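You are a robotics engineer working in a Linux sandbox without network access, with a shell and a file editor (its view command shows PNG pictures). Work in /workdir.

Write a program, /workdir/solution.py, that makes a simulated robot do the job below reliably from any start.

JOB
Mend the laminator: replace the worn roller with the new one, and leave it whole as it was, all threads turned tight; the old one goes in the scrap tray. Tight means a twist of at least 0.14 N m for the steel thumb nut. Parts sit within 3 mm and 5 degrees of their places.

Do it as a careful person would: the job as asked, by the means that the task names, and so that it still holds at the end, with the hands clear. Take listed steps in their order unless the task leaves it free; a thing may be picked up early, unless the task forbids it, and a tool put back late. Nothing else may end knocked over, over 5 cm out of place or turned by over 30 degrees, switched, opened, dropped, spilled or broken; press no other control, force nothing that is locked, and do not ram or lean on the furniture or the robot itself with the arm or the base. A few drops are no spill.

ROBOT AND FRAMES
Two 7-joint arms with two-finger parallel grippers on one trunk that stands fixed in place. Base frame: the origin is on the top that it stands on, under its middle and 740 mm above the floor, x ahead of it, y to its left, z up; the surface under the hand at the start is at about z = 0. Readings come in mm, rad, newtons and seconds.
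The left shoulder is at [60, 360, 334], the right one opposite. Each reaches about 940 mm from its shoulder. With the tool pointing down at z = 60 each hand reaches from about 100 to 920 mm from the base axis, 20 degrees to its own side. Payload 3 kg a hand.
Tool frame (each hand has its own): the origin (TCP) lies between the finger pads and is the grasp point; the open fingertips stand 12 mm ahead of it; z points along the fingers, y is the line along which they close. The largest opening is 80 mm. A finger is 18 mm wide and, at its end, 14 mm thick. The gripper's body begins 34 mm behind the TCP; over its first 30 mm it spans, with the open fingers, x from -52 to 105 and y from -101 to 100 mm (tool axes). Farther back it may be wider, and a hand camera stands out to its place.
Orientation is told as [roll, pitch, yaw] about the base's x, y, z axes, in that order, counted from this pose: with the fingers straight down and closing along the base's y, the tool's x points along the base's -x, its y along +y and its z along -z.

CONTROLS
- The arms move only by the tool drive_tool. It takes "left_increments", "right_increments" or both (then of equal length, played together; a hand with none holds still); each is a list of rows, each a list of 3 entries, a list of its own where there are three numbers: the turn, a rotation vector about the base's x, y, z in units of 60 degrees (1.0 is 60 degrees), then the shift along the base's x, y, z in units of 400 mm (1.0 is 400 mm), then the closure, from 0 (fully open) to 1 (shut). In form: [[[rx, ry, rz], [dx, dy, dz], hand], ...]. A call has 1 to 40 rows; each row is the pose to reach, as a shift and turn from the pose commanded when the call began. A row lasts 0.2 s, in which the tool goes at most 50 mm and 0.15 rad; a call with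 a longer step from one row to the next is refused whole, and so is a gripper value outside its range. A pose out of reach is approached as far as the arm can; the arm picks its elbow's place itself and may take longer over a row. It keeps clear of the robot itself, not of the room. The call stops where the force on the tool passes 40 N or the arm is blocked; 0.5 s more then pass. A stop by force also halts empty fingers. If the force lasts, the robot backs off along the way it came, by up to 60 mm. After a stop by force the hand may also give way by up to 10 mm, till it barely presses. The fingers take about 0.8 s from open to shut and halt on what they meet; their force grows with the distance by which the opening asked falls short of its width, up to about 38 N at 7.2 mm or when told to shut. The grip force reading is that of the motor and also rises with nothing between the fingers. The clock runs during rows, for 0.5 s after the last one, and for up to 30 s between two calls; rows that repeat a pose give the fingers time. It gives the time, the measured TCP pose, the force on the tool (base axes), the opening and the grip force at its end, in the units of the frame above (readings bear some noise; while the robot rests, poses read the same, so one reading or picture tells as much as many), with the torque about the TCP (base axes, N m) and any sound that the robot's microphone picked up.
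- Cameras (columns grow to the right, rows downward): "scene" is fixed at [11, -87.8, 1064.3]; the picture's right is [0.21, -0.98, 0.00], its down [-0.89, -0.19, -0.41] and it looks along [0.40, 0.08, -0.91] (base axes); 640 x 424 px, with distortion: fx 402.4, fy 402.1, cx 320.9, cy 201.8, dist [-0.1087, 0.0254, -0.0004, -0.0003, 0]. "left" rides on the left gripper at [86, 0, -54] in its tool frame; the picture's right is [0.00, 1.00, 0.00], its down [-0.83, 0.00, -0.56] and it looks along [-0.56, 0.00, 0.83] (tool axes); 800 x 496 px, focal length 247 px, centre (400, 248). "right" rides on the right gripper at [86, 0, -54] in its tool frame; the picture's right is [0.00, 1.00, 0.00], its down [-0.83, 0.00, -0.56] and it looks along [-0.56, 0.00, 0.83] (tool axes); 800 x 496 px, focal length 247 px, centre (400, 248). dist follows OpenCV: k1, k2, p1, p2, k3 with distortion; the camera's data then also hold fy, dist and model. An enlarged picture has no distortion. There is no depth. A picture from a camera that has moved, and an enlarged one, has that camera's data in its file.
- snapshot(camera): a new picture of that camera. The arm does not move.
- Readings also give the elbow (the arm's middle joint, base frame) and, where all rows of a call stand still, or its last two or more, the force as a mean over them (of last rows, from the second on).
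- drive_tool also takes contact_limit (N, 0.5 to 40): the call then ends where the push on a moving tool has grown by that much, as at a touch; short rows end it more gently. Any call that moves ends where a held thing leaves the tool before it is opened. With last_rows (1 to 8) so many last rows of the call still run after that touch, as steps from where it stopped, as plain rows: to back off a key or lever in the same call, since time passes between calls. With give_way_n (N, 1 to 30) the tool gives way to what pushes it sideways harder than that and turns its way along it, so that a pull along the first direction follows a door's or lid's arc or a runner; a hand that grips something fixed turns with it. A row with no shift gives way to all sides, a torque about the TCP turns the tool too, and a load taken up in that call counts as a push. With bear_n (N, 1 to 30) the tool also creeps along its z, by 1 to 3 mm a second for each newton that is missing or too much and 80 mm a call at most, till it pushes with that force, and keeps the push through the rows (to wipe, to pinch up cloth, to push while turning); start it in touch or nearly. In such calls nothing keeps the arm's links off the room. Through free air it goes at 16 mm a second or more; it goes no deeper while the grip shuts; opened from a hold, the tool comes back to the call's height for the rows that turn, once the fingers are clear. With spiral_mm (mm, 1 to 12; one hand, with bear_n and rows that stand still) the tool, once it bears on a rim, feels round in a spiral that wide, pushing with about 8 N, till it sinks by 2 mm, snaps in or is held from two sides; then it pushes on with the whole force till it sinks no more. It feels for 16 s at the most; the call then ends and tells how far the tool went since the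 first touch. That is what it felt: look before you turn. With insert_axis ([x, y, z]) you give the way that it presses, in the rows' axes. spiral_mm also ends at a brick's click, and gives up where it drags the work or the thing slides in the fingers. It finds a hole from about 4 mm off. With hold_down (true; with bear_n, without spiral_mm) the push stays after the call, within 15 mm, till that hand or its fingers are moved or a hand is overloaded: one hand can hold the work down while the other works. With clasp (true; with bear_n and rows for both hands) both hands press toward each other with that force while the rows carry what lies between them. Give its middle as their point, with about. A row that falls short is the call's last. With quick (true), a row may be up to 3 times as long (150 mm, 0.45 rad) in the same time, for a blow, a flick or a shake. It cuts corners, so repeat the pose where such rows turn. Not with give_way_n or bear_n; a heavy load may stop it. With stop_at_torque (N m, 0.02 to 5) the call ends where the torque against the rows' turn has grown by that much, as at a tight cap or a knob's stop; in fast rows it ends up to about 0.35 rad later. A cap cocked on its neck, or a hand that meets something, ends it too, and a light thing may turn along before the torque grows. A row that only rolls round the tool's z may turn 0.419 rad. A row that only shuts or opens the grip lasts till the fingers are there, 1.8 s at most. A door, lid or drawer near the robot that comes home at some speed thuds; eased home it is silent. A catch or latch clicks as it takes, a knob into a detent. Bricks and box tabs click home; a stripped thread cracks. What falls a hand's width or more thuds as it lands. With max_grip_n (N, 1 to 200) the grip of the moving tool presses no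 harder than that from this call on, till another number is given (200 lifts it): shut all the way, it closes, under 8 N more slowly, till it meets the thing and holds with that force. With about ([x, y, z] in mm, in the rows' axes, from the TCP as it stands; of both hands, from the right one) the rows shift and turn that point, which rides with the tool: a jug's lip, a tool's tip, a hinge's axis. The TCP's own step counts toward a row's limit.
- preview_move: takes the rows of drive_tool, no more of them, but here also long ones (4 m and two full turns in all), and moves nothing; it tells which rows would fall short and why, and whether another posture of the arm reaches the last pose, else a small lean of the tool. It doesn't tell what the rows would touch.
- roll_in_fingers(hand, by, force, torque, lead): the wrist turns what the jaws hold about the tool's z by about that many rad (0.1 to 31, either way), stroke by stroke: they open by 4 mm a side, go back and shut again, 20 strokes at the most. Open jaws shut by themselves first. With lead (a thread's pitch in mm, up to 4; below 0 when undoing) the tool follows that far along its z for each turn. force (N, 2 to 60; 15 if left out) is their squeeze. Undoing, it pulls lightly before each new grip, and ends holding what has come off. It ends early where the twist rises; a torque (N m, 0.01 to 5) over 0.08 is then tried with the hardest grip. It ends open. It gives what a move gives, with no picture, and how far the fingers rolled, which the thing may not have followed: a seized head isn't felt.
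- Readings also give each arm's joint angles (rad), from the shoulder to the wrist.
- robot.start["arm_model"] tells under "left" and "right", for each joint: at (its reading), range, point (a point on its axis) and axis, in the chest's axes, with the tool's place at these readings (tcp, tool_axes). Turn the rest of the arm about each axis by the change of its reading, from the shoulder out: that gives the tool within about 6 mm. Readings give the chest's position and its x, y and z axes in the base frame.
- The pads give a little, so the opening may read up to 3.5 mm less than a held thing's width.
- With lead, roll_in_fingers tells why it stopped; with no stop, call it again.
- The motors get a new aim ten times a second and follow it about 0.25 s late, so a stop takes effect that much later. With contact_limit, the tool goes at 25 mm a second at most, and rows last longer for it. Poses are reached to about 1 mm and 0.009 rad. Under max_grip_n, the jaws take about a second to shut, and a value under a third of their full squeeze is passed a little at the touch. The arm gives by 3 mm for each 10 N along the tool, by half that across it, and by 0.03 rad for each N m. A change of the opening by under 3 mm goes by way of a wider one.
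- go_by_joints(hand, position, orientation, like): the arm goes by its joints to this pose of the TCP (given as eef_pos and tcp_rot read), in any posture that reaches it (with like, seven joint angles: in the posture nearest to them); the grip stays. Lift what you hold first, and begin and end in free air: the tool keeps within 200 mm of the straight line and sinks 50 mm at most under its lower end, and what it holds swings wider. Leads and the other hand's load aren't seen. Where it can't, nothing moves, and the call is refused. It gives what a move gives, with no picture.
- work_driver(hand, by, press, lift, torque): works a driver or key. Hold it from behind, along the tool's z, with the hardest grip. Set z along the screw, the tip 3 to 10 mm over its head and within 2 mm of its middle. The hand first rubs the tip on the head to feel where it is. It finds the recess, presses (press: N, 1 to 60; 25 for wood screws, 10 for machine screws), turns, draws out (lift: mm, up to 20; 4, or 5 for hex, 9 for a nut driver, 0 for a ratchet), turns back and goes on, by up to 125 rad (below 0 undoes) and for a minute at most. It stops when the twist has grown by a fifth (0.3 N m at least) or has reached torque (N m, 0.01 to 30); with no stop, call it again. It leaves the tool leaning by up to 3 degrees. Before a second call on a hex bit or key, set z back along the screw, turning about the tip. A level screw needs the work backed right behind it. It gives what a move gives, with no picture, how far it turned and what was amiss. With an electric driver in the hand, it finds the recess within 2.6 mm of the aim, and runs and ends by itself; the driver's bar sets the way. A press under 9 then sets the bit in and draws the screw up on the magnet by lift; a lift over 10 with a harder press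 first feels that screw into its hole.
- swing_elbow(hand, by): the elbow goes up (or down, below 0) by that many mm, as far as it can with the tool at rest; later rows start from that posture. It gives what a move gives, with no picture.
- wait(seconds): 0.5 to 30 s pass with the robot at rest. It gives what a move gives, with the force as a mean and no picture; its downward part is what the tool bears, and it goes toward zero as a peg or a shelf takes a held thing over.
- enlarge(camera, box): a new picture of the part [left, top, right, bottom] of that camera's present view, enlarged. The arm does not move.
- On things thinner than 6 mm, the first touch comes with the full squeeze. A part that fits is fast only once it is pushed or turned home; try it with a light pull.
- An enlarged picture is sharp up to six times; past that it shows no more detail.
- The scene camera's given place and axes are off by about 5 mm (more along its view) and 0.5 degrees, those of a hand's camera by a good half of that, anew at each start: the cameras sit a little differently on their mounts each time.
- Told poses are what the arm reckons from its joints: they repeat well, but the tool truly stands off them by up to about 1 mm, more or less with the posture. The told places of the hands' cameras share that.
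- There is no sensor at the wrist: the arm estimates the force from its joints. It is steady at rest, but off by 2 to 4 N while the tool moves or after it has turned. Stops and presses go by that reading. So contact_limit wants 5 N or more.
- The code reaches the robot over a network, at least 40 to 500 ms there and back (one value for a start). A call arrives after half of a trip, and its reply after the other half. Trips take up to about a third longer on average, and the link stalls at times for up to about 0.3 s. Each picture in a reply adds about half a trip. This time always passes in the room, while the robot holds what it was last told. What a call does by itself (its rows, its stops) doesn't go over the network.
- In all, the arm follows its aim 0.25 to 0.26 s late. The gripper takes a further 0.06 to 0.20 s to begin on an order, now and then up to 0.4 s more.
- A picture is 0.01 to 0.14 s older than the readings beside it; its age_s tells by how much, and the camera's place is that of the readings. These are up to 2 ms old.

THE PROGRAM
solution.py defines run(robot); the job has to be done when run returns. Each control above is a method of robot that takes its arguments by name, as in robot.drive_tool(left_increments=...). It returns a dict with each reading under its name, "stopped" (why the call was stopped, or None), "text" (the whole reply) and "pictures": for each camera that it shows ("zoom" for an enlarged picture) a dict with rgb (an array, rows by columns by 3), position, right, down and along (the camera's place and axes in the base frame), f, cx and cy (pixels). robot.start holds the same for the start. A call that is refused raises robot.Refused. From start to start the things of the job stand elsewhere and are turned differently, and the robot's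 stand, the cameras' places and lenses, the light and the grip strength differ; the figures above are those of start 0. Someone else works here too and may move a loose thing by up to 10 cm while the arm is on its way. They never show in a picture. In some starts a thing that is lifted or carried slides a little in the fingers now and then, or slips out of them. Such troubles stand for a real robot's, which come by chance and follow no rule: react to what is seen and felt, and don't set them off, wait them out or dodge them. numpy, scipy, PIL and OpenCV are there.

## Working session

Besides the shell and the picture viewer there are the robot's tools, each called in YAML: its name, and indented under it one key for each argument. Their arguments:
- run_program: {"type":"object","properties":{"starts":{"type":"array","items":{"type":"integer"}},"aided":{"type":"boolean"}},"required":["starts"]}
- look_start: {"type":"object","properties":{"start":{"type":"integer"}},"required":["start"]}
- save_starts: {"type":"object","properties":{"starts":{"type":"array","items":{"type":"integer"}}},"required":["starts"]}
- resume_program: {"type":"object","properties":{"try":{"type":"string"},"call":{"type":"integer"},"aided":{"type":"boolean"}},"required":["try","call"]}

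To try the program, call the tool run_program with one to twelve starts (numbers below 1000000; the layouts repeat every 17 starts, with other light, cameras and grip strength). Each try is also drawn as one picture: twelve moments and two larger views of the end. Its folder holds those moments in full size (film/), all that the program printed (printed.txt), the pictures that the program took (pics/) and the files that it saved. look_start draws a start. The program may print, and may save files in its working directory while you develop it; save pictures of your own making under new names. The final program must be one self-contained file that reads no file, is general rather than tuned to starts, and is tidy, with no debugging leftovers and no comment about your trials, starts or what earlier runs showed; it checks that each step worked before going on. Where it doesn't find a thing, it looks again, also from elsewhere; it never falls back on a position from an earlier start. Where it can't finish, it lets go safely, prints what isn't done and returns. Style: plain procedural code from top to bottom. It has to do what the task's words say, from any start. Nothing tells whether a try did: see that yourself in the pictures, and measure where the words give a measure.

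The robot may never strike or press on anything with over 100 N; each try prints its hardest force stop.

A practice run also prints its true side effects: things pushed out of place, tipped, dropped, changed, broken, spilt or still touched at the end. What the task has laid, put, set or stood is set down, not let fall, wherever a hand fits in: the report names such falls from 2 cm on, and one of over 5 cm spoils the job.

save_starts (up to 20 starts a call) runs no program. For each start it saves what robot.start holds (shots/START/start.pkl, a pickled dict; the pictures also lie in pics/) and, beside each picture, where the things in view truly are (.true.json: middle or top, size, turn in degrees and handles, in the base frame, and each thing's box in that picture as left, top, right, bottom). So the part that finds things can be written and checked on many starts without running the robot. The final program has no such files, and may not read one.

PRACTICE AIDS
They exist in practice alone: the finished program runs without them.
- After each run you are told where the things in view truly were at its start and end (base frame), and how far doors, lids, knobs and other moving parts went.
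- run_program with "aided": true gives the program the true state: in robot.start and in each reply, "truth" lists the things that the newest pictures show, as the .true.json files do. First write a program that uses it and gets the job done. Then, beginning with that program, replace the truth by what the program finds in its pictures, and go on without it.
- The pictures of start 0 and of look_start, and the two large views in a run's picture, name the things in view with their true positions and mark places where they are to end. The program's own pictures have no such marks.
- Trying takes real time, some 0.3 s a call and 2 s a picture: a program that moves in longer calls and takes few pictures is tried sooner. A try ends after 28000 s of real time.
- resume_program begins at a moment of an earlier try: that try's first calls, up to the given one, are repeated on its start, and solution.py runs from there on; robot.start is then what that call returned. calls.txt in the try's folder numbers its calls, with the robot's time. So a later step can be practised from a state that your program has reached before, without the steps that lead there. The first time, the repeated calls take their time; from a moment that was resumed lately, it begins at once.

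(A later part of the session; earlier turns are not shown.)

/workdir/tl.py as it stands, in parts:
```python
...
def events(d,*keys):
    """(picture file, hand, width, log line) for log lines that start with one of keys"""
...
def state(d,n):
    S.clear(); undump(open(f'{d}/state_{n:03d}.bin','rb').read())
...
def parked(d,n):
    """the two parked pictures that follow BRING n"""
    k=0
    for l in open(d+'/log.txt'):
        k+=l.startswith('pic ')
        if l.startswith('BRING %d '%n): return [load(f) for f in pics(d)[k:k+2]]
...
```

```bash
cd /workdir; for s in 113 115 121; do echo == $s; grep -n -B7 "TROUBLE the left hand fell short" runs/033_start$s/log.txt | grep -v "pic " | cut -c1-220; done
```

```text
== 113
134-glide left [ 318.85 -228.31  130.72] -> [ 319.2 -228.1  130.2] F [-0.8  1.9  1.1] w 47.5 [ 1.46  0.57 -0.33  1.85  0.26  0.76  2.03] {} None [] 569.8
135-roll left [ 317.9 -229.9  136. ] 46.4 -12.584 None 641.5
137-on stud support 0.98 [-0.18 -0.29  7.62] [-0.95 -1.59 19.5 ] |T 
138-glide left [ 318.85 -228.31  130.62] -> [ 318.6 -228.7  131.1] F [-1.2 -0.8  0.6] w 48.3 [ 1.34  0.55 -0.2   1.85  0.15  0.75  2.07] {} None [] 643.5
139-glide left None -> [ 318.7 -228.8  131.1] F [-0.9  -0.95  0.52] w 29.3 [ 1.34  0.55 -0.2   1.85  0.15  0.75  2.07] {'max_grip_n': 200} None [] 645.3
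140-glide left [ 318.7 -228.8  139.1] -> [ 318.7 -228.8  131. ] F [ 1.3 -0.4  0.2] w 29.3 [ 1.34  0.55 -0.2   1.85  0.15  0.75  2.07] {'contact_limit': 15} stopped in row 2 (left hand): the force on the tool changed by a
141:TROUBLE the left hand fell short: stopped in row 2 (left hand): the force on the tool changed by as much as was asked; the commanded pose now lies on the row's line, as far along as the tool got 
--
162-glide left [ 318.85 -228.31  131.05] -> [ 319.3 -227.9  130.7] F [ 0.2  0.7 -0.5] w 47.9 [ 1.11  0.54  0.04  1.85 -0.04  0.75  0.13] {} None [] 671.5
163-roll left [ 319.2 -227.9  131. ] 28.9 -1.414 the force on the tool passed its limit at 40 N (the readings are from after the stop); the commanded pose is now the measured one 686.6
165-on stud support 0.99 [0.03 0.19 7.75] [ 0.35  0.41 14.5 ] |T 
166-glide left [ 318.85 -228.31  130.75] -> [ 318.4 -228.6  131.1] F [-0.8  1.1  1.4] w 47.9 [ 1.38  0.55 -0.24  1.85  0.18  0.76  1.73] {} None [] 688.7
167-glide left None -> [ 318.5 -228.6  131.1] F [-0.83  1.17  1.62] w 28.9 [ 1.38  0.55 -0.24  1.85  0.18  0.76  1.73] {'max_grip_n': 200} None [] 690.0
168-glide left [ 318.5 -228.6  139.1] -> [ 318.5 -228.5  131.1] F [ 0.3 -1.9  0. ] w 28.9 [ 1.38  0.55 -0.24  1.85  0.17  0.76  1.73] {'contact_limit': 15} stopped in row 2 (left hand): the force on the tool changed by a
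169:TROUBLE the left hand fell short: stopped in row 2 (left hand): the force on the tool changed by as much as was asked; the commanded pose now lies on the row's line, as far along as the tool got 
== 115
282-glide left [ 319.09 -228.47  131.29] -> [ 319.3 -228.9  131.5] F [-0.3  3.7 -1.3] w 48.2 [ 1.45  0.56 -0.31  1.84  0.24  0.77  2.05] {} None [] 1254.0
283-roll left [ 318.3 -229.6  137.8] 45.2 -12.584 None 1324.6
285-on stud support 0.96 [-0.28 -0.07  8.23] [-0.79 -1.13 21.3 ] |T 
286-glide left [ 319.09 -228.47  131.23] -> [ 318.5 -228.5  131.2] F [ 0.7  3.1 -1.6] w 48.2 [ 1.42  0.56 -0.28  1.85  0.21  0.76  2.08] {} None [] 1326.3
287-glide left None -> [ 318.6 -228.5  131.3] F [ 0.51  2.76 -2.06] w 29.0 [ 1.42  0.56 -0.28  1.85  0.21  0.76  2.08] {'max_grip_n': 200} None [] 1327.5
288-glide left [ 318.6 -228.5  139.3] -> [ 318.6 -228.5  131.3] F [ 1.4 -1.4  1.7] w 29.0 [ 1.42  0.56 -0.28  1.85  0.21  0.76  2.08] {'contact_limit': 15} stopped in row 2 (left hand): the force on the tool changed by a
289:TROUBLE the left hand fell short: stopped in row 2 (left hand): the force on the tool changed by as much as was asked; the commanded pose now lies on the row's line, as far along as the tool got 
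--
329-glide left [ 319.09 -228.47  130.8 ] -> [ 319.3 -228.1  130.8] F [ 1.3  2.8 -3. ] w 48.2 [ 1.43  0.56 -0.29  1.85  0.23  0.77  2.08] {} None [] 1575.8
330-roll left [ 319.1 -228.1  136.5] 45.2 -12.584 None 1646.1
332-on stud support 0.99 [-0.29 -0.2   8.18] [ 0.01  0.37 20.  ] |T 
333-glide left [ 319.09 -228.47  131.18] -> [ 318.7 -228.3  132. ] F [ 1.1  3.2 -2.3] w 48.2 [ 1.43  0.56 -0.29  1.85  0.22  0.76  2.08] {} None [] 1647.8
334-glide left None -> [ 318.7 -228.4  131.9] F [ 1.56  2.99 -2.36] w 29.0 [ 1.43  0.56 -0.29  1.85  0.22  0.76  2.08] {'max_grip_n': 200} None [] 1649.0
335-glide left [ 318.7 -228.4  139.9] -> [ 318.7 -228.4  131.9] F [-0.7 -1.2  0.2] w 29.0 [ 1.43  0.56 -0.29  1.85  0.22  0.76  2.08] {'contact_limit': 15} stopped in row 2 (left hand): the force on the tool changed by a
336:TROUBLE the left hand fell short: stopped in row 2 (left hand): the force on the tool changed by as much as was asked; the commanded pose now lies on the row's line, as far along as the tool got 
== 121
138-glide left [ 319.2  -126.82  131.26] -> [ 319.2 -127.4  132.1] F [-0.3 -0.7  2.2] w 47.6 [ 1.7   0.39 -0.61  2.2   0.37  0.64  2.06] {} None [] 546.6
139-roll left [ 319.1 -127.3  134.3] 44.4 -8.36 None 616.1
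141-on stud support 0.98 [-0.23 -0.18  8.38] [-0.1  -0.48 17.8 ] |T 
142-glide left [ 319.2  -126.82  131.38] -> [ 319.4 -127.5  131.4] F [-0.7  0.5  1.1] w 48.4 [ 0.8   0.34  0.28  2.21 -0.17  0.61 -1.8 ] {} None [] 618.1
143-glide left None -> [ 319.6 -127.5  131.5] F [0.13 0.27 0.66] w 29.2 [ 0.79  0.34  0.28  2.21 -0.15  0.61 -1.81] {'max_grip_n': 200} None [] 619.3
144-glide left [ 319.6 -127.5  139.5] -> [ 319.6 -127.4  131.5] F [0.8 1.6 3.7] w 29.2 [ 0.79  0.34  0.28  2.21 -0.16  0.62 -1.81] {'contact_limit': 15} stopped in row 2 (left hand): the force on the tool changed by as m
145:TROUBLE the left hand fell short: stopped in row 2 (left hand): the force on the tool changed by as much as was asked; the commanded pose now lies on the row's line, as far along as the tool got 
```

```bash
cd /workdir; grep -n "BRING\|STEP\|TROUBLE\|tray" runs/033_start121/log.txt | cut -c1-150| sed -n 1,70p
```

```text
13:glimpse tray left score 1.00 [242.67 170.67  17.5 ] 16.0
15:level tray support 0.99 None [245.82 170.33  17.5 ] 15.6 |T 
61:glimpse tray left score 0.99 [245.33 176.    17.5 ] 16.0
63:level tray support 0.99 None [247.76 176.32  17.5 ] 15.5 |T 
68:BRING 53 first nut bench
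71:glimpse tray left score 1.00 [245.33 176.    17.5 ] 16.0
73:STEP first nut bench [0.37 0.19] [0. 0.] right
111:BRING 88 second nut bench
114:glimpse tray left score 1.00 [245.33 176.    17.5 ] 16.0
117:STEP second nut bench [0.15 3.14] [0. 0.] left
145:TROUBLE the left hand fell short: stopped in row 2 (left hand): the force on the tool changed by as much as was asked; the commanded pose now lies
152:BRING 119 second nut bench
155:glimpse tray left score 1.00 [245.33 176.    17.5 ] 16.0
158:STEP second nut bench [3.15 3.14] [0. 0.] right
186:BRING 146 bar bench
189:glimpse tray left score 1.00 [245.33 176.    17.5 ] 16.0
193:STEP bar bench [2.92 0.65] [0. 0.] right
218:BRING 170 worn roller tray
221:glimpse tray left score 1.00 [245.33 176.    17.5 ] 16.0
226:STEP worn roller tray [1.03 1.29] [17.67  3.4 ] right
237:no spot tray |T 
238:TROUBLE the tray is not where it was 
256:BRING 197 worn roller tray
259:glimpse tray left score 1.00 [245.33 176.    17.5 ] 16.0
267:STEP worn roller tray [ inf 3.53] [17.67  6.4 ] right
286:no spot tray |T 
287:TROUBLE the tray is not where it was 
306:BRING 231 worn roller tray
309:glimpse tray left score 1.00 [245.33 176.    17.5 ] 16.0
317:STEP worn roller tray [ inf 6.53] [17.67  9.4 ] right
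335:no spot tray |T 
336:TROUBLE the tray is not where it was 
354:BRING 263 worn roller tray
357:glimpse tray left score 1.00 [245.33 176.    17.5 ] 16.0
365:STEP worn roller tray [ inf 9.53] [17.67 12.4 ] right
374:TROUBLE the right arm found no clear way 
378:BRING 275 worn roller tray
381:glimpse tray left score 1.00 [245.33 176.    17.5 ] 16.0
389:STEP worn roller tray [inf inf] [17.67 15.4 ] left
417:BRING 300 worn roller tray
420:glimpse tray left score 1.00 [245.33 176.    17.5 ] 16.0
428:STEP worn roller tray [  inf 12.46] [17.67 15.4 ] right
447:no spot tray |T 
448:TROUBLE the tray is not where it was 
466:BRING 333 worn roller tray
469:glimpse tray left score 1.00 [245.33 176.    17.5 ] 16.0
477:STEP worn roller tray [  inf 15.53] [17.67 18.4 ] right
495:no spot tray |T 
496:TROUBLE the tray is not where it was 
514:BRING 365 worn roller tray
517:glimpse tray left score 1.00 [245.33 176.    17.5 ] 16.0
525:STEP worn roller tray [  inf 18.54] [17.67 21.4 ] right
544:no spot tray |T 
545:TROUBLE the tray is not where it was 
560:BRING 397 worn roller tray
563:glimpse tray left score 1.00 [245.33 176.    17.5 ] 16.0
573:STEP worn roller tray [  inf 21.64] [17.67 24.4 ] right
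591:no spot tray |T 
592:TROUBLE the tray is not where it was 
610:BRING 430 worn roller tray
613:glimpse tray left score 1.00 [245.33 176.    17.5 ] 16.0
621:STEP worn roller tray [  inf 24.41] [17.67 27.4 ] right
639:no spot tray |T 
640:TROUBLE the tray is not where it was 
```

```bash
cd /workdir; for s in 113 121 119; do echo == $s; grep "BRING\|^roll\|on stud\|TROUBLE\|SOUND" runs/033_start$s/log.txt | awk '/bar bench/{exit} {print}' | cut -c1-150; done; sed -n 120,139p runs/033_start121/log.txt | grep -v "^pic" | cut -c1-200
```

```text
== 113
BRING 53 first nut bench
on stud support 0.96 [-0.88 -0.04  0.5 ] [0.44 0.31 6.5 ] |T 
roll left [319.4 -32.2 126. ] 46.0 -13.456 None 180.8
on stud support 0.97 [-0.34  0.04  2.98] [0.34 0.11 9.5 ] |T 
roll left [319.1 -32.3 128.5] 44.8 -15.533 None 258.2
on stud support 0.99 [-0.06  0.23  5.72] [ 0.04  0.01 12.  ] |T 
roll left [319.4 -31.8 135.5] 28.9 -12.566 it has come off its thread and is still held 321.5
BRING 86 second nut bench
on stud support 0.96 [-0.33  0.5   0.57] [ 0.05 -0.59  6.8 ] |T 
roll left [ 319.2 -227.9  126.4] 45.6 -14.155 None 436.4
on stud support 0.97 [-0.27 -0.08  3.09] [0.35 0.41 9.9 ] |T 
roll left [ 319.3 -228.   128.5] 45.6 -12.566 None 501.3
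on stud support 0.97 [-0.13 -0.32  5.62] [ 0.45  0.31 12.  ] |T 
roll left [ 319.2 -228.3  131.2] 45.6 -12.566 None 567.7
on stud support 0.98 [-0.28 -0.01  7.72] [ 0.35  0.01 14.7 ] |T 
roll left [ 317.9 -229.9  136. ] 46.4 -12.584 None 641.5
on stud support 0.98 [-0.18 -0.29  7.62] [-0.95 -1.59 19.5 ] |T 
TROUBLE the left hand fell short: stopped in row 2 (left hand): the force on the tool changed by as much as was asked; the commanded pose now lies on 
BRING 115 second nut bench
on stud support 0.99 [-0.02  0.23  8.05] [ 0.25 -0.09  7.2 ] |T 
roll left [ 319.2 -227.9  131. ] 28.9 -1.414 the force on the tool passed its limit at 40 N (the readings are from after the stop); the commanded pose
on stud support 0.99 [0.03 0.19 7.75] [ 0.35  0.41 14.5 ] |T 
TROUBLE the left hand fell short: stopped in row 2 (left hand): the force on the tool changed by as much as was asked; the commanded pose now lies on 
BRING 136 second nut bench
on stud support 0.99 [0.36 0.14 8.01] [0.85 0.01 7.2 ] |T 
roll left [ 316.9 -231.7  139.3] 46.4 -14.678 None 792.4
on stud support 0.97 [0.22 0.11 7.87] [-1.95 -3.39 22.8 ] |T 
roll left [ 318.4 -229.5  137. ] 46.4 -12.584 None 865.4
on stud support 0.99 [-0.1  -0.02  7.66] [-0.45 -1.19 20.5 ] |T 
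roll left [ 319.6 -227.2  135.8] 46.4 -12.584 None 938.3
on stud support 0.98 [-0.38 -0.19  8.03] [ 0.75  1.11 19.3 ] |T 
roll left [ 319.5 -227.8  136.1] 46.4 -12.584 None 1010.5
on stud support 0.98 [ 0.09 -0.08  7.77] [ 0.65  0.51 19.6 ] |T 
== 121
BRING 53 first nut bench
on stud support 0.90 [-0.23 -0.58  0.56] [0.19 0.34 5.9 ] |T 
roll right [319.   68.1 126.4] 45.6 -13.98 None 165.3
on stud support 0.99 [-0.8   0.55  3.36] [0.39 0.24 9.9 ] |T 
roll right [318.9  68.2 129.6] 44.8 -15.708 None 242.0
on stud support 0.92 [-0.73  0.43  6.46] [ 0.29  0.34 13.1 ] |T 
roll right [318.5  68.6 135.7] 28.8 -9.425 it has come off its thread and is still held 289.4
BRING 88 second nut bench
on stud support 0.98 [-0.15 -0.7   0.76] [-0.3   0.12  6.3 ] |T 
roll left [ 319.1 -127.6  125.5] 45.6 -11.711 None 414.7
on stud support 0.97 [ 0.36 -0.33  3.05] [-0.1  -0.78  9.  ] |T 
roll left [ 319.3 -127.6  129.4] 44.8 -12.566 None 479.6
on stud support 0.97 [ 0.16 -0.86  5.79] [ 0.1  -0.78 12.9 ] |T 
roll left [ 319.3 -127.4  132.1] 44.8 -12.566 None 544.6
on stud support 0.97 [ 0.24 -0.65  8.26] [ 0.1  -0.58 15.6 ] |T 
roll left [ 319.1 -127.3  134.3] 44.4 -8.36 None 616.1
on stud support 0.98 [-0.23 -0.18  8.38] [-0.1  -0.48 17.8 ] |T 
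TROUBLE the left hand fell short: stopped in row 2 (left hand): the force on the tool changed by as much as was asked; the commanded pose now lies on 
BRING 119 second nut bench
on stud support 0.98 [ 0.54 -0.17  8.12] [-0.43  0.24  7.1 ] |T 
roll right [ 318.8 -127.6  138. ] 29.6 -5.271 it has come off its thread and is still held 685.4
== 119
BRING 54 first nut bench
on stud support 0.99 [0.66 0.21 0.81] [-0.58  0.28  6.6 ] |T 
roll left [318.3  17.9 125.7] 45.8 -12.235 None 158.3
on stud support 0.99 [-0.72  0.49  2.52] [-0.18  0.28  9.2 ] |T 
roll left [318.4  17.9 129.1] 44.8 -15.708 None 235.6
on stud support 0.99 [-0.58  0.63  5.55] [-0.08  0.28 12.6 ] |T 
roll left [318.3  17.9 136.1] 28.9 -15.708 it has come off its thread and is still held 310.1
BRING 87 second nut bench
on stud support 0.94 [0.48 0.93 0.28] [-0.3  -0.42  6.9 ] |T 
roll left [ 318.3 -177.8  125.5] 45.8 -14.329 None 422.6
on stud support 1.00 [-0.36  0.53  2.78] [0.5  0.58 9.  ] |T 
roll left [ 318.  -178.4  128.6] 44.8 -15.533 None 499.0
on stud support 0.98 [-0.46  0.3   6.08] [ 0.2  -0.02 12.1 ] |T 
roll left [ 318.7 -178.   135.3] 28.9 -9.425 it has come off its thread and is still held 546.3
hop left [435.15 -11.75 254.21] [ 0.33  0.12  0.48  2.12 -0.12  1.06  0.11] dq 0.01 None 345.2
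hop left [ 319.2  -126.82  174.  ] [ 0.59  0.27  0.49  2.21 -0.19  0.71  0.17] dq 0.01 None 346.5
glide left [ 319.2  -126.82  174.  ] -> [ 319.9 -126.8  174.1] F [ 1.   1.8 -1.4] w 48.0 [ 0.58  0.27  0.5   2.21 -0.19  0.7   0.16] {} None [] 347.9
glide left [ 319.2  -126.82  123.  ] -> [ 318.9 -126.7  122.8] F [ 0.4 -0.2  2.7] w 48.0 [ 0.62  0.38  0.45  2.21 -0.28  0.61  0.24] {'contact_limit': 12} None [] 350.6
on stud support 0.98 [-0.15 -0.7   0.76] [-0.3   0.12  6.3 ] |T 
glide left [ 319.2  -126.82  123.76] -> [ 318.8 -126.9  124. ] F [-1.2 -1.1  1.2] w 48.0 [ 0.63  0.37  0.45  2.22 -0.29  0.59  0.24] {} None [] 352.1
roll left [ 319.1 -127.6  125.5] 45.6 -11.711 None 414.7
on stud support 0.97 [ 0.36 -0.33  3.05] [-0.1  -0.78  9.  ] |T 
glide left [ 319.2  -126.82  126.05] -> [ 318.8 -127.1  126.7] F [-1.3 -0.1 -0.4] w 47.6 [ 1.68  0.4  -0.59  2.21  0.38  0.63  2.05] {} None [] 416.7
roll left [ 319.3 -127.6  129.4] 44.8 -12.566 None 479.6
on stud support 0.97 [ 0.16 -0.86  5.79] [ 0.1  -0.78 12.9 ] |T 
glide left [ 319.2  -126.82  128.79] -> [ 319.2 -126.5  129.6] F [ 0.1 -0.3  1.8] w 47.6 [ 1.65  0.38 -0.55  2.21  0.34  0.63  2.08] {} None [] 481.7
roll left [ 319.3 -127.4  132.1] 44.8 -12.566 None 544.6
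on stud support 0.97 [ 0.24 -0.65  8.26] [ 0.1  -0.58 15.6 ] |T 
glide left [ 319.2  -126.82  131.26] -> [ 319.2 -127.4  132.1] F [-0.3 -0.7  2.2] w 47.6 [ 1.7   0.39 -0.61  2.2   0.37  0.64  2.06] {} None [] 546.6
roll left [ 319.1 -127.3  134.3] 44.4 -8.36 None 616.1
```

```bash
cd /workdir; for s in 113 115; do echo == $s; grep "BRING\|^roll\|on stud\|TROUBLE\|SOUND\|max_grip\|contact_limit': 15" runs/033_start$s/log.txt | awk '/bar bench/{exit} {print}' | cut -c1-135 | tail -n +30 | head -60; done; grep -m3 -A1 roll_in runs/033_start113/calls.txt | cut -c1-250
```

```text
== 113
BRING 136 second nut bench
on stud support 0.99 [0.36 0.14 8.01] [0.85 0.01 7.2 ] |T 
roll left [ 316.9 -231.7  139.3] 46.4 -14.678 None 792.4
on stud support 0.97 [0.22 0.11 7.87] [-1.95 -3.39 22.8 ] |T 
roll left [ 318.4 -229.5  137. ] 46.4 -12.584 None 865.4
on stud support 0.99 [-0.1  -0.02  7.66] [-0.45 -1.19 20.5 ] |T 
roll left [ 319.6 -227.2  135.8] 46.4 -12.584 None 938.3
on stud support 0.98 [-0.38 -0.19  8.03] [ 0.75  1.11 19.3 ] |T 
roll left [ 319.5 -227.8  136.1] 46.4 -12.584 None 1010.5
on stud support 0.98 [ 0.09 -0.08  7.77] [ 0.65  0.51 19.6 ] |T 
glide left None -> [ 318.7 -228.6  131. ] F [-1.09 -0.43  0.82] w 29.3 [ 1.26  0.54 -0.11  1.85  0.08  0.75  2.08] {'max_grip_n': 200} 
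glide left [ 318.7 -228.6  139. ] -> [ 318.6 -228.3  139. ] F [-0.5  1.3 -1.2] w 29.3 [ 1.26  0.53 -0.11  1.85  0.07  0.77  2.08] {'con
== 115
roll left [ 318.7 -228.2  139.6] 45.9 -12.584 None 921.8
on stud support 0.96 [-0.5  -0.24  8.24] [-0.39  0.27 23.1 ] |T 
roll left [ 319.6 -226.7  136.9] 29.0 -3.159 it has come off its thread and is still held 950.5
glide left None -> [ 319.6 -226.7  136.9] F [ 1.57  2.07 -4.75] w 29.0 [ 1.5   0.56 -0.37  1.86  0.29  0.77  2.05] {'max_grip_n': 200} 
glide left [ 319.6 -226.7  144.9] -> [ 319.7 -226.7  144.8] F [ 0.  -0.2  0.2] w 29.0 [ 1.5   0.55 -0.38  1.86  0.28  0.78  2.05] {'con
TROUBLE the left arm found no clear way 
BRING 172 second nut bench
on stud support 0.98 [-0.47  0.    8.18] [0.11 0.07 6.5 ] |T 
roll left [ 318.9 -228.1  135.7] 45.2 -14.155 None 1107.6
on stud support 0.99 [-0.46 -0.01  8.17] [-0.19  0.37 19.2 ] |T 
roll left [ 317.9 -229.6  136.8] 45.2 -12.584 None 1180.0
on stud support 0.97 [-0.29 -0.32  8.23] [-1.19 -1.13 20.3 ] |T 
roll left [ 318.5 -228.9  138.5] 45.2 -12.584 None 1252.3
on stud support 0.97 [-0.38 -0.09  8.29] [-0.59 -0.43 22.  ] |T 
roll left [ 318.3 -229.6  137.8] 45.2 -12.584 None 1324.6
on stud support 0.96 [-0.28 -0.07  8.23] [-0.79 -1.13 21.3 ] |T 
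glide left None -> [ 318.6 -228.5  131.3] F [ 0.51  2.76 -2.06] w 29.0 [ 1.42  0.56 -0.28  1.85  0.21  0.76  2.08] {'max_grip_n': 200} 
glide left [ 318.6 -228.5  139.3] -> [ 318.6 -228.5  131.3] F [ 1.4 -1.4  1.7] w 29.0 [ 1.42  0.56 -0.28  1.85  0.21  0.76  2.08] {'con
TROUBLE the left hand fell short: stopped in row 2 (left hand): the force on the tool changed by as much as was asked; the commanded po
BRING 205 second nut bench
on stud support 0.97 [-0.23 -0.44  7.86] [-0.89 -0.13  5.8 ] |T 
roll left [ 318.5 -229.3  137.3] 45.2 -15.202 None 1430.4
on stud support 0.97 [-0.17  0.01  8.21] [-0.59 -0.83 20.8 ] |T 
roll left [ 318.7 -228.6  137.7] 45.2 -12.584 None 1502.9
on stud support 0.97 [-0.19 -0.25  7.87] [-0.39 -0.13 21.2 ] |T 
roll left [ 318.4 -229.   135.9] 45.2 -12.584 None 1574.1
on stud support 0.97 [-0.32  0.12  7.8 ] [-0.69 -0.53 19.4 ] |T 
roll left [ 319.1 -228.1  136.5] 45.2 -12.584 None 1646.1
on stud support 0.99 [-0.29 -0.2   8.18] [ 0.01  0.37 20.  ] |T 
glide left None -> [ 318.7 -228.4  131.9] F [ 1.56  2.99 -2.36] w 29.0 [ 1.43  0.56 -0.29  1.85  0.22  0.76  2.08] {'max_grip_n': 200} 
glide left [ 318.7 -228.4  139.9] -> [ 318.7 -228.4  131.9] F [-0.7 -1.2  0.2] w 29.0 [ 1.43  0.56 -0.29  1.85  0.22  0.76  2.08] {'con
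TROUBLE the left hand fell short: stopped in row 2 (left hand): the force on the tool changed by as much as was asked; the commanded po
BRING 237 second nut bench
on stud support 0.92 [-0.35 -0.43  7.82] [-0.09 -0.13  6.8 ] |T 
roll left [ 318.6 -228.9  136.4] 45.2 -13.107 None 1738.9
on stud support 0.99 [-0.18 -0.13  7.94] [-0.49 -0.43 19.9 ] |T 
roll left [ 319.4 -227.6  137.8] 45.2 -12.584 None 1811.0
on stud support 0.97 [-0.19 -0.23  8.06] [ 0.31  0.87 21.3 ] |T 
roll left [ 318.4 -227.8  138.7] 29.4 -3.159 it has come off its thread and is still held 1839.6
glide left None -> [ 318.4 -227.7  138.7] F [ 1.56  5.35 -7.09] w 29.4 [ 1.5   0.56 -0.37  1.85  0.27  0.78  2.05] {'max_grip_n': 200} 
glide left [ 318.4 -227.7  146.7] -> [ 318.2 -227.4  147.4] F [ 2.1 -0.7 -1.6] w 29.4 [ 1.5   0.54 -0.37  1.85  0.26  0.8   2.05] {'con
TROUBLE the left arm found no clear way 
BRING 266 second nut bench
on stud support 0.93 [-0.22 -0.08  7.9 ] [ 0.31 -0.63  6.2 ] |T 
roll left [ 319.5 -228.1  136.2] 28.7 -7.871 it has come off its thread and is still held 1971.2
glide left None -> [ 319.5 -228.1  136. ] F [ 1.43  4.16 -7.07] w 28.7 [ 1.44  0.55 -0.3   1.85  0.23  0.78  2.04] {'max_grip_n': 200} 
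glide left [ 319.5 -228.1  144. ] -> [ 319.3 -228.1  144.3] F [ 0.7  0.3 -1.6] w 28.7 [ 1.44  0.54 -0.31  1.85  0.23  0.79  2.05] {'con
TROUBLE the left arm found no clear way 
BRING 290 second nut bench
on stud support 0.96 [-0.3  -0.37  8.01] [-0.99  0.47  6.7 ] |T 
roll left [ 318.8 -228.1  132.8] 44.9 -6.737 None 2125.5
on stud support 1.00 [-0.3   0.01  7.76] [-0.29  0.37 16.3 ] |T 
roll left [ 319.2 -228.3  136.7] 28.7 -3.142 it has come off its thread and is still held 2136.5
glide left None -> [ 319.2 -228.2  136.4] F [ 1.51  2.81 -5.94] w 28.7 [ 1.36  0.54 -0.22  1.85  0.16  0.77  2.02] {'max_grip_n': 200} 
glide left [ 319.2 -228.2  144.4] -> [ 319.1 -228.2  144.4] F [0.  0.6 0.1] w 28.7 [ 1.36  0.53 -0.22  1.85  0.16  0.78  2.02] {'contac
TROUBLE the left arm found no clear way 
BRING 326 second nut bench
63 180.8 s roll_in_fingers
64 181.0 s snapshot
--
66 258.2 s roll_in_fingers
67 258.4 s snapshot
--
69 321.5 s roll_in_fingers
70 322.4 s drive_tool
```

```bash
cd /workdir; sed -n 226,238p runs/033_start121/log.txt | cut -c1-170; python3 - <<'E'
from tl import *
d='runs/033_start121'
ev=events(d,'no spot tray'); print(ev[0]); 
a=cv2.imread(ev[0][0]); state(d,170); b=parked(d,170)[0]['rgb'][...,::-1]
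cv2.imwrite('m.png',np.hstack([a,b]))
E
```

```text
STEP worn roller tray [1.03 1.29] [17.67  3.4 ] right
hop right [ 441.35 -222.41  393.12] [ 0.23 -0.21  0.12  2.1  -0.01  1.66 -0.14] dq 0.05 None 765.3
hop right [ 411.79 -111.98  274.02] [ 0.43 -0.13  0.21  2.34 -0.05  1.2  -0.35] dq 0.02 None 766.8
hop right [318.52 -30.14 174.  ] [ 0.63 -0.06  0.3   2.58 -0.1   0.73 -0.56] dq 0.08 None 768.3
glide right [318.52 -30.14 174.  ] -> [318.6 -29.9 174. ] F [0.6 2.5 0.7] w 49.6 [ 0.56 -0.06  0.37  2.57 -0.09  0.74 -0.57] {} None [] 769.7
glide right [318.52 -30.14  78.  ] -> [318.5 -30.5  78.1] F [-1.3  0.4  1. ] w 49.6 [ 0.65  0.21  0.25  2.58 -0.3   0.48 -0.4 ] {'contact_limit': 12} None [] 774.2
glide right None -> [318.6 -30.5  78.1] F [-1.18  0.21  1.36] w 33.2 [ 0.64  0.21  0.25  2.58 -0.3   0.47 -0.41] {'max_grip_n': 200} None [] 775.8
glide right [318.6 -30.5  86.1] -> [318.5 -31.2  85. ] F [ 0.3 -0.8 -5.3] w 33.2 [ 0.64  0.19  0.26  2.58 -0.29  0.49 -0.42] {'contact_limit': 15} None [] 776.8
glide right [318.6 -30.5 174. ] -> [318.1 -30.2 175. ] F [-0.6 -2.4 -5. ] w 33.2 [ 0.63 -0.06  0.3   2.58 -0.09  0.73 -0.57] {} None [] 779.9
hop right [231.74 171.77 174.  ] [ 1.05  0.25  0.23  2.21 -0.3   0.67 -1.67] dq 0.04 None 783.1
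pic 182 right w None
no spot tray |T 
TROUBLE the tray is not where it was 
('runs/033_start121/pics/210_right.png', 'right', 80, 'no spot tray |T')
```

View /workdir/m.png

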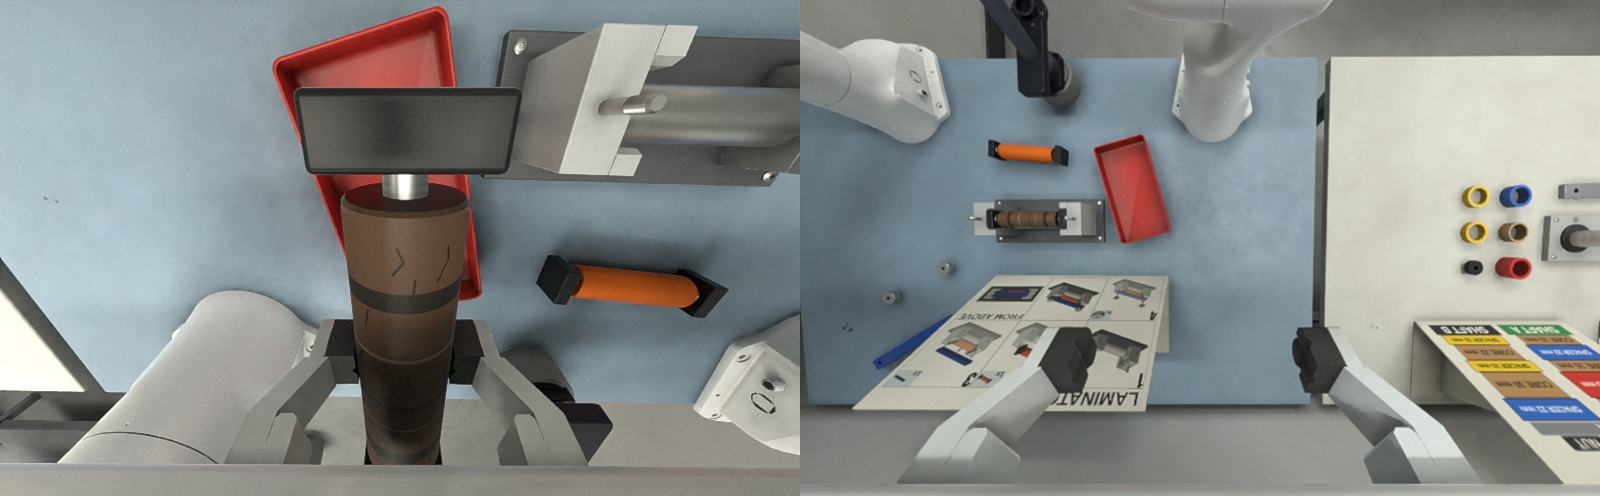

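```bash
cd /workdir; n=$(grep -n "new roller seat" runs/033_start120/log.txt | head -1 | cut -d: -f1); tail -n +$n runs/033_start120/log.txt | grep -v "^pic\|^hop\|glimpse" | cut -c1-210 | head -64
```

```text
BRING 170 new roller seat
level new roller support 0.77 None [158.04  17.53  19.  ] 87.0 |T 
odd new roller support 0.93 None [155.37  13.54  11.63] [87.2 -0.2]
STEP new roller seat [inf inf] [1.34 0.64] left
level new roller support 0.89 None [151.43  14.04  19.  ] 86.6 |T 
glide right [154.78  37.89 174.  ] -> [154.5  37.6 173.2] F [0.8 1.8 1. ] w 50.0 [ 0.94  0.15  0.34  2.3   0.1   1.24 -0.34] {} None [] 663.2
glide right [154.78  37.89  25.73] -> [154.6  38.   26.3] F [-1.3 -2.4 -1.7] w 50.0 [ 0.96  0.51  0.3   2.28 -0.02  0.91 -0.3 ] {'contact_limit': 12} None [] 669.7
at grip new roller support 0.93 [152.16  13.86  19.  ] [ 0.72 -0.18 -0.  ] |T 
glide right None -> [154.7  37.9  26.4] F [-0.94 -2.58 -0.45] w 33.4 [ 0.96  0.51  0.3   2.29 -0.02  0.9  -0.3 ] {'max_grip_n': 200} None [] 671.5
glide right [154.7  37.9  34.4] -> [154.7  37.5  33.7] F [-0.1  0.7 -4. ] w 33.4 [ 0.96  0.49  0.31  2.29 -0.01  0.92 -0.3 ] {'contact_limit': 15} None [] 672.5
glide right [154.7  37.9 174. ] -> [154.5  37.8 174.5] F [ 0.8  0.2 -4.2] w 33.4 [ 0.91  0.15  0.38  2.3   0.09  1.23 -0.35] {} None [] 676.7
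in hand new roller support 0.92 [ 679.62 -262.26  165.03] moved [1.37 0.26 2.65] [-0.51 -0.68 -0.21] |T 
glide right [ 691.11 -288.36  174.  ] -> [ 690.4 -287.5  174.1] F [ 0.8  0.5 -2.8] w 33.4 [-0.14  0.49  0.15  1.84  0.61  0.95  0.57] {} None [] 685.3
glide right [ 691.11 -288.36   27.03] -> [ 691.7 -288.5   27.1] F [-0.7 -0.8 -1.7] w 33.4 [-0.14  0.78  0.17  1.77  0.66  0.75  0.43] {'contact_limit': 8} None [] 691.8
glide right None -> [ 691.7 -288.7   27.1] F [-0.46 -0.41 -0.24] w 50.4 [-0.14  0.78  0.17  1.77  0.66  0.75  0.43] {} None [] 692.8
glide right [ 691.7 -288.7  174. ] -> [ 691.1 -288.5  174. ] F [ 0.  -1.5  0.2] w 50.4 [-0.14  0.49  0.15  1.84  0.61  0.95  0.57] {} None [] 695.4
glide right None -> [ 691.2 -288.5  174.2] F [-0.31 -1.19  0.43] w 80.0 [-0.14  0.49  0.15  1.84  0.61  0.95  0.57] {} None [] 696.6
level new roller support 0.89 None [ 680.82 -265.13   19.  ] -59.9 |T 
BRING 197 new roller seat
level bar support 0.71 None [ 509.22 -294.14    7.  ] 29.4 |T 
odd bar support 0.76 None [ 507.41 -315.53  -10.4 ] [33.3  3.8]
level bar support 0.91 None [ 504.49 -302.16    7.  ] 29.5 |T 
level new roller support 0.88 None [ 681.23 -264.3    19.  ] 120.0 |T 
STEP new roller seat [ inf 1.77] [1.34 0.64] right
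level new roller support 0.93 None [ 681.11 -265.35   19.  ] -59.7 |T 
glide right [ 681.11 -265.35  174.  ] -> [ 680.7 -265.3  174.9] F [-0.4 -2.3  0.6] w 50.0 [-0.19  0.47  0.34  1.86 -0.03  0.89  1.18] {} None [] 715.6
glide right [ 681.11 -265.35   22.  ] -> [ 681.4 -265.6   21.3] F [ 0.3  0.8 -0.7] w 50.0 [-0.12  0.77  0.26  1.82 -0.09  0.63  1.19] {'contact_limit': 12} None [] 722.3
at grip new roller support 0.97 [ 680.41 -265.7    18.99] [-0.7  -0.35 -0.01] |T 
glide right None -> [ 681.2 -265.7   21.4] F [ 1.06  0.66 -0.19] w 33.4 [-0.12  0.77  0.26  1.83 -0.09  0.63  1.19] {'max_grip_n': 200} None [] 723.8
glide right [ 681.2 -265.7   29.4] -> [ 681.1 -265.3   29.7] F [-0.7 -0.8 -1.8] w 33.3 [-0.12  0.75  0.26  1.83 -0.08  0.64  1.19] {'contact_limit': 15} None [] 724.8
glide right [ 681.2 -265.7  174. ] -> [ 681.1 -265.8  173.6] F [-0.5 -0.2 -2.5] w 33.3 [-0.17  0.47  0.33  1.86 -0.02  0.89  1.18] {} None [] 729.2
in hand new roller support 0.77 [317.84  74.82 172.71] moved [-3.51  1.06 -1.5 ] [-2.13 -0.96 -1.77] |T 
glide right [319.6   67.71 174.  ] -> [319.8  67.8 174.5] F [-0.7  0.4 -3.9] w 33.3 [ 0.74  0.16  0.32  2.29 -0.23  0.82 -0.33] {} None [] 737.9
glide right [319.6   67.71 113.4 ] -> [318.3  67.8 113.8] F [-2.2  0.   0.6] w 33.3 [ 0.75  0.29  0.29  2.31 -0.31  0.68 -0.26] {'contact_limit': 12} None [] 741.0
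feel new roller [-2.5  -0.81 19.3 ] [-1.37 -1.12  3.32] 33.3 [] stopped in row 5 (right hand): it sank and bears again, or is held from two sides; the commanded pose is now the measured one 744.7
glide right [317.1  66.9 174. ] -> [316.6  67.1 173.7] F [ 0.4 -0.7 -2.8] w 33.3 [ 0.75  0.21  0.32  2.22 -0.24  0.97 -0.3 ] {} None [] 747.4
in hand new roller support 0.79 [316.13  70.49 171.43] moved [-0.38 -0.46  0.47] [-1.95  0.22 -0.57] |T 
glide right [319.03  67.41 174.  ] -> [319.1  67.5 174.2] F [-0.5 -1.3 -2.8] w 33.3 [ 0.74  0.15  0.32  2.31 -0.26  0.8  -0.29] {} None [] 748.7
glide right [319.03  67.41 113.91] -> [319.1  67.4 115. ] F [ 0.   1.8 -0.8] w 33.3 [ 0.75  0.28  0.29  2.32 -0.35  0.67 -0.21] {'contact_limit': 12} None [] 751.7
feel new roller [-1.53 -1.31 18.99] [-0.18  0.81  3.82] 33.3 [] stopped in row 5 (right hand): it sank and bears again, or is held from two sides; the commanded pose is now the measured one 756.5
glide right [317.5  66.1 174. ] -> [317.7  67.1 173.7] F [-1.   1.4 -3.6] w 33.3 [ 0.75  0.22  0.33  2.2  -0.26  0.99 -0.3 ] {} None [] 759.1
in hand new roller support 0.82 [317.7   69.79 170.38] moved [ 0.35 -0.48  1.14] [0.06 0.39 0.29] |T 
glide right [318.5   67.92 174.  ] -> [318.7  67.4 174.1] F [-1.1  0.9 -2.6] w 33.3 [ 0.73  0.15  0.33  2.32 -0.26  0.79 -0.29] {} None [] 760.5
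glide right [318.5   67.92 114.92] -> [317.9  67.7 114.8] F [ 0.5 -0.3 -2.2] w 33.3 [ 0.75  0.29  0.3   2.32 -0.36  0.67 -0.21] {'contact_limit': 12} None [] 763.5
feel new roller [-1.9   2.78 22.58] [-0.32  1.01  3.52] 33.3 [] stopped in row 5 (right hand): it sank and bears again, or is held from two sides; the commanded pose is now the measured one 767.5
glide right [316.6  70.7 174. ] -> [316.7  70.7 174.7] F [ 0.3 -0.9 -3.7] w 33.3 [ 0.72  0.18  0.35  2.27 -0.26  0.87 -0.29] {} None [] 770.1
TROUBLE the new roller does not go into its seat 
in hand new roller support 0.85 [ 590.49 -399.64   91.82] moved [ 0.85  1.24 -0.42] [ 0.66 -0.26  0.14] |T 
glide right [ 590.54 -402.17   93.48] -> [ 590.9 -401.1   93.4] F [ 0.3  0.7 -1.3] w 33.3 [-0.07  0.39  0.02  2.21 -0.24  0.65 -0.36] {} None [] 784.5
glide right [ 590.54 -402.17   20.98] -> [ 590.8 -402.3   30. ] F [ 1.6 -0.6 -3.3] w 33.3 [-0.06  0.55 -0.01  2.18 -0.27  0.53 -0.32] {'contact_limit': 8} stopped in row 10 (right hand): the force on the tool c
glide right [ 590.8 -402.3  102. ] -> [ 590.  -403.1  101.9] F [ 1.2  1.  -4.5] w 33.3 [-0.07  0.37  0.02  2.21 -0.23  0.67 -0.36] {} None [] 789.6
in hand new roller support 0.87 [ 431.88 -456.42   90.75] moved [-0.51 -0.59  0.04] [ 0.09 -0.04 -0.02] |T 
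glide right [ 429.82 -457.89   93.55] -> [ 430.1 -457.5   93.5] F [ 0.3 -1.1 -2.9] w 33.3 [ 0.09  0.08 -0.33  2.73 -0.29  0.42 -0.47] {} None [] 794.5
glide right [ 429.82 -457.89   21.05] -> [ 430.2 -457.9   29.3] F [ 0.5  0.2 -3.1] w 33.3 [ 0.06  0.32 -0.29  2.69 -0.24  0.23 -0.47] {'contact_limit': 8} stopped in row 10 (right hand): the force on the tool c
glide right None -> [ 430.6 -458.    29.5] F [-0.4  -0.28 -1.15] w 50.3 [ 0.06  0.32 -0.29  2.69 -0.24  0.23 -0.47] {} None [] 799.1
glide right [ 430.6 -458.   101.5] -> [ 430.5 -457.8  101.2] F [-0.4  0.  -1.8] w 50.3 [ 0.08  0.06 -0.33  2.72 -0.29  0.45 -0.46] {} None [] 800.7
glide right None -> [ 430.5 -457.8  101.1] F [-0.52  0.34 -1.1 ] w 80.0 [ 0.08  0.06 -0.33  2.72 -0.29  0.45 -0.46] {} None [] 801.9
level new roller support 0.94 None [ 429.82 -458.13   19.  ] 28.0 |T 
BRING 251 new roller seat
level new roller support 0.70 None [ 434.43 -446.26   19.  ] 28.1 |T 
odd new roller support 0.99 None [ 436.48 -459.87    8.21] [27.4 -0.3]
level new roller support 0.88 None [ 429.63 -456.06   19.  ] 27.9 |T 
STEP new roller seat [ inf 3.89] [1.34 3.64] right
level new roller support 0.95 None [ 429.93 -458.08   19.  ] 28.0 |T 
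```

```bash
cd /workdir; python3 - <<'E'
from tl import *
d='runs/033_start120'
ev=events(d,'in hand new'); 
for e in ev: print(e[0],e[3][:120])
ims=[cv2.imread(ev[i][0]) for i in (0,1,4,6)]
cv2.imwrite('m.png',np.vstack([np.hstack(ims[:2]),np.hstack(ims[2:])]))
E
```

```text
runs/033_start120/pics/214_right.png in hand new roller support 0.92 [ 679.62 -262.26  165.03] moved [1.37 0.26 2.65] [-0.51 -0.68 -0.21] |T
runs/033_start120/pics/246_right.png in hand new roller support 0.77 [317.84  74.82 172.71] moved [-3.51  1.06 -1.5 ] [-2.13 -0.96 -1.77] |T
runs/033_start120/pics/251_right.png in hand new roller support 0.79 [316.13  70.49 171.43] moved [-0.38 -0.46  0.47] [-1.95  0.22 -0.57] |T
runs/033_start120/pics/256_right.png in hand new roller support 0.82 [317.7   69.79 170.38] moved [ 0.35 -0.48  1.14] [0.06 0.39 0.29] |T
runs/033_start120/pics/266_right.png in hand new roller support 0.85 [ 590.49 -399.64   91.82] moved [ 0.85  1.24 -0.42] [ 0.66 -0.26  0.14] |T
runs/033_start120/pics/271_right.png in hand new roller support 0.87 [ 431.88 -456.42   90.75] moved [-0.51 -0.59  0.04] [ 0.09 -0.04 -0.02] |T
runs/033_start120/pics/299_right.png in hand new roller support 0.89 [318.35  72.92 171.05] moved [-1.66 -0.16 -0.58] [-1.   -0.29 -0.65] |T
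runs/033_start120/pics/304_right.png in hand new roller support 0.86 [318.07  71.88 171.64] moved [-0.42  0.18 -0.49] [-0.86 -0.04 -0.47] |T
runs/033_start120/pics/310_right.png in hand new roller support 0.87 [319.8   70.74 171.16] moved [ 0.3  -0.16  0.17] [-0.83  0.05  0.2 ] |T
runs/033_start120/pics/319_right.png in hand new roller support 0.76 [ 416.27 -454.73   92.82] moved [ 0.44  1.7  -1.71] [-1.22 -0.54 -1.3 ] |T
runs/033_start120/pics/324_right.png in hand new roller support 0.73 [ 521.27 -449.22   91.78] moved [-1.32  0.11 -1.14] [ 0.78 -0.88 -0.4 ] |T
runs/033_start120/pics/330_right.png in hand new roller support 0.75 [ 679.14 -367.32   90.26] moved [ 0.85 -0.6   0.68] [0.3  0.23 0.62] |T
runs/033_start120/pics/356_right.png in hand new roller support 0.93 [318.54  72.67 170.18] moved [-1.66 -0.03 -0.32] [-0.56 -0.81 -0.5 ] |T
```

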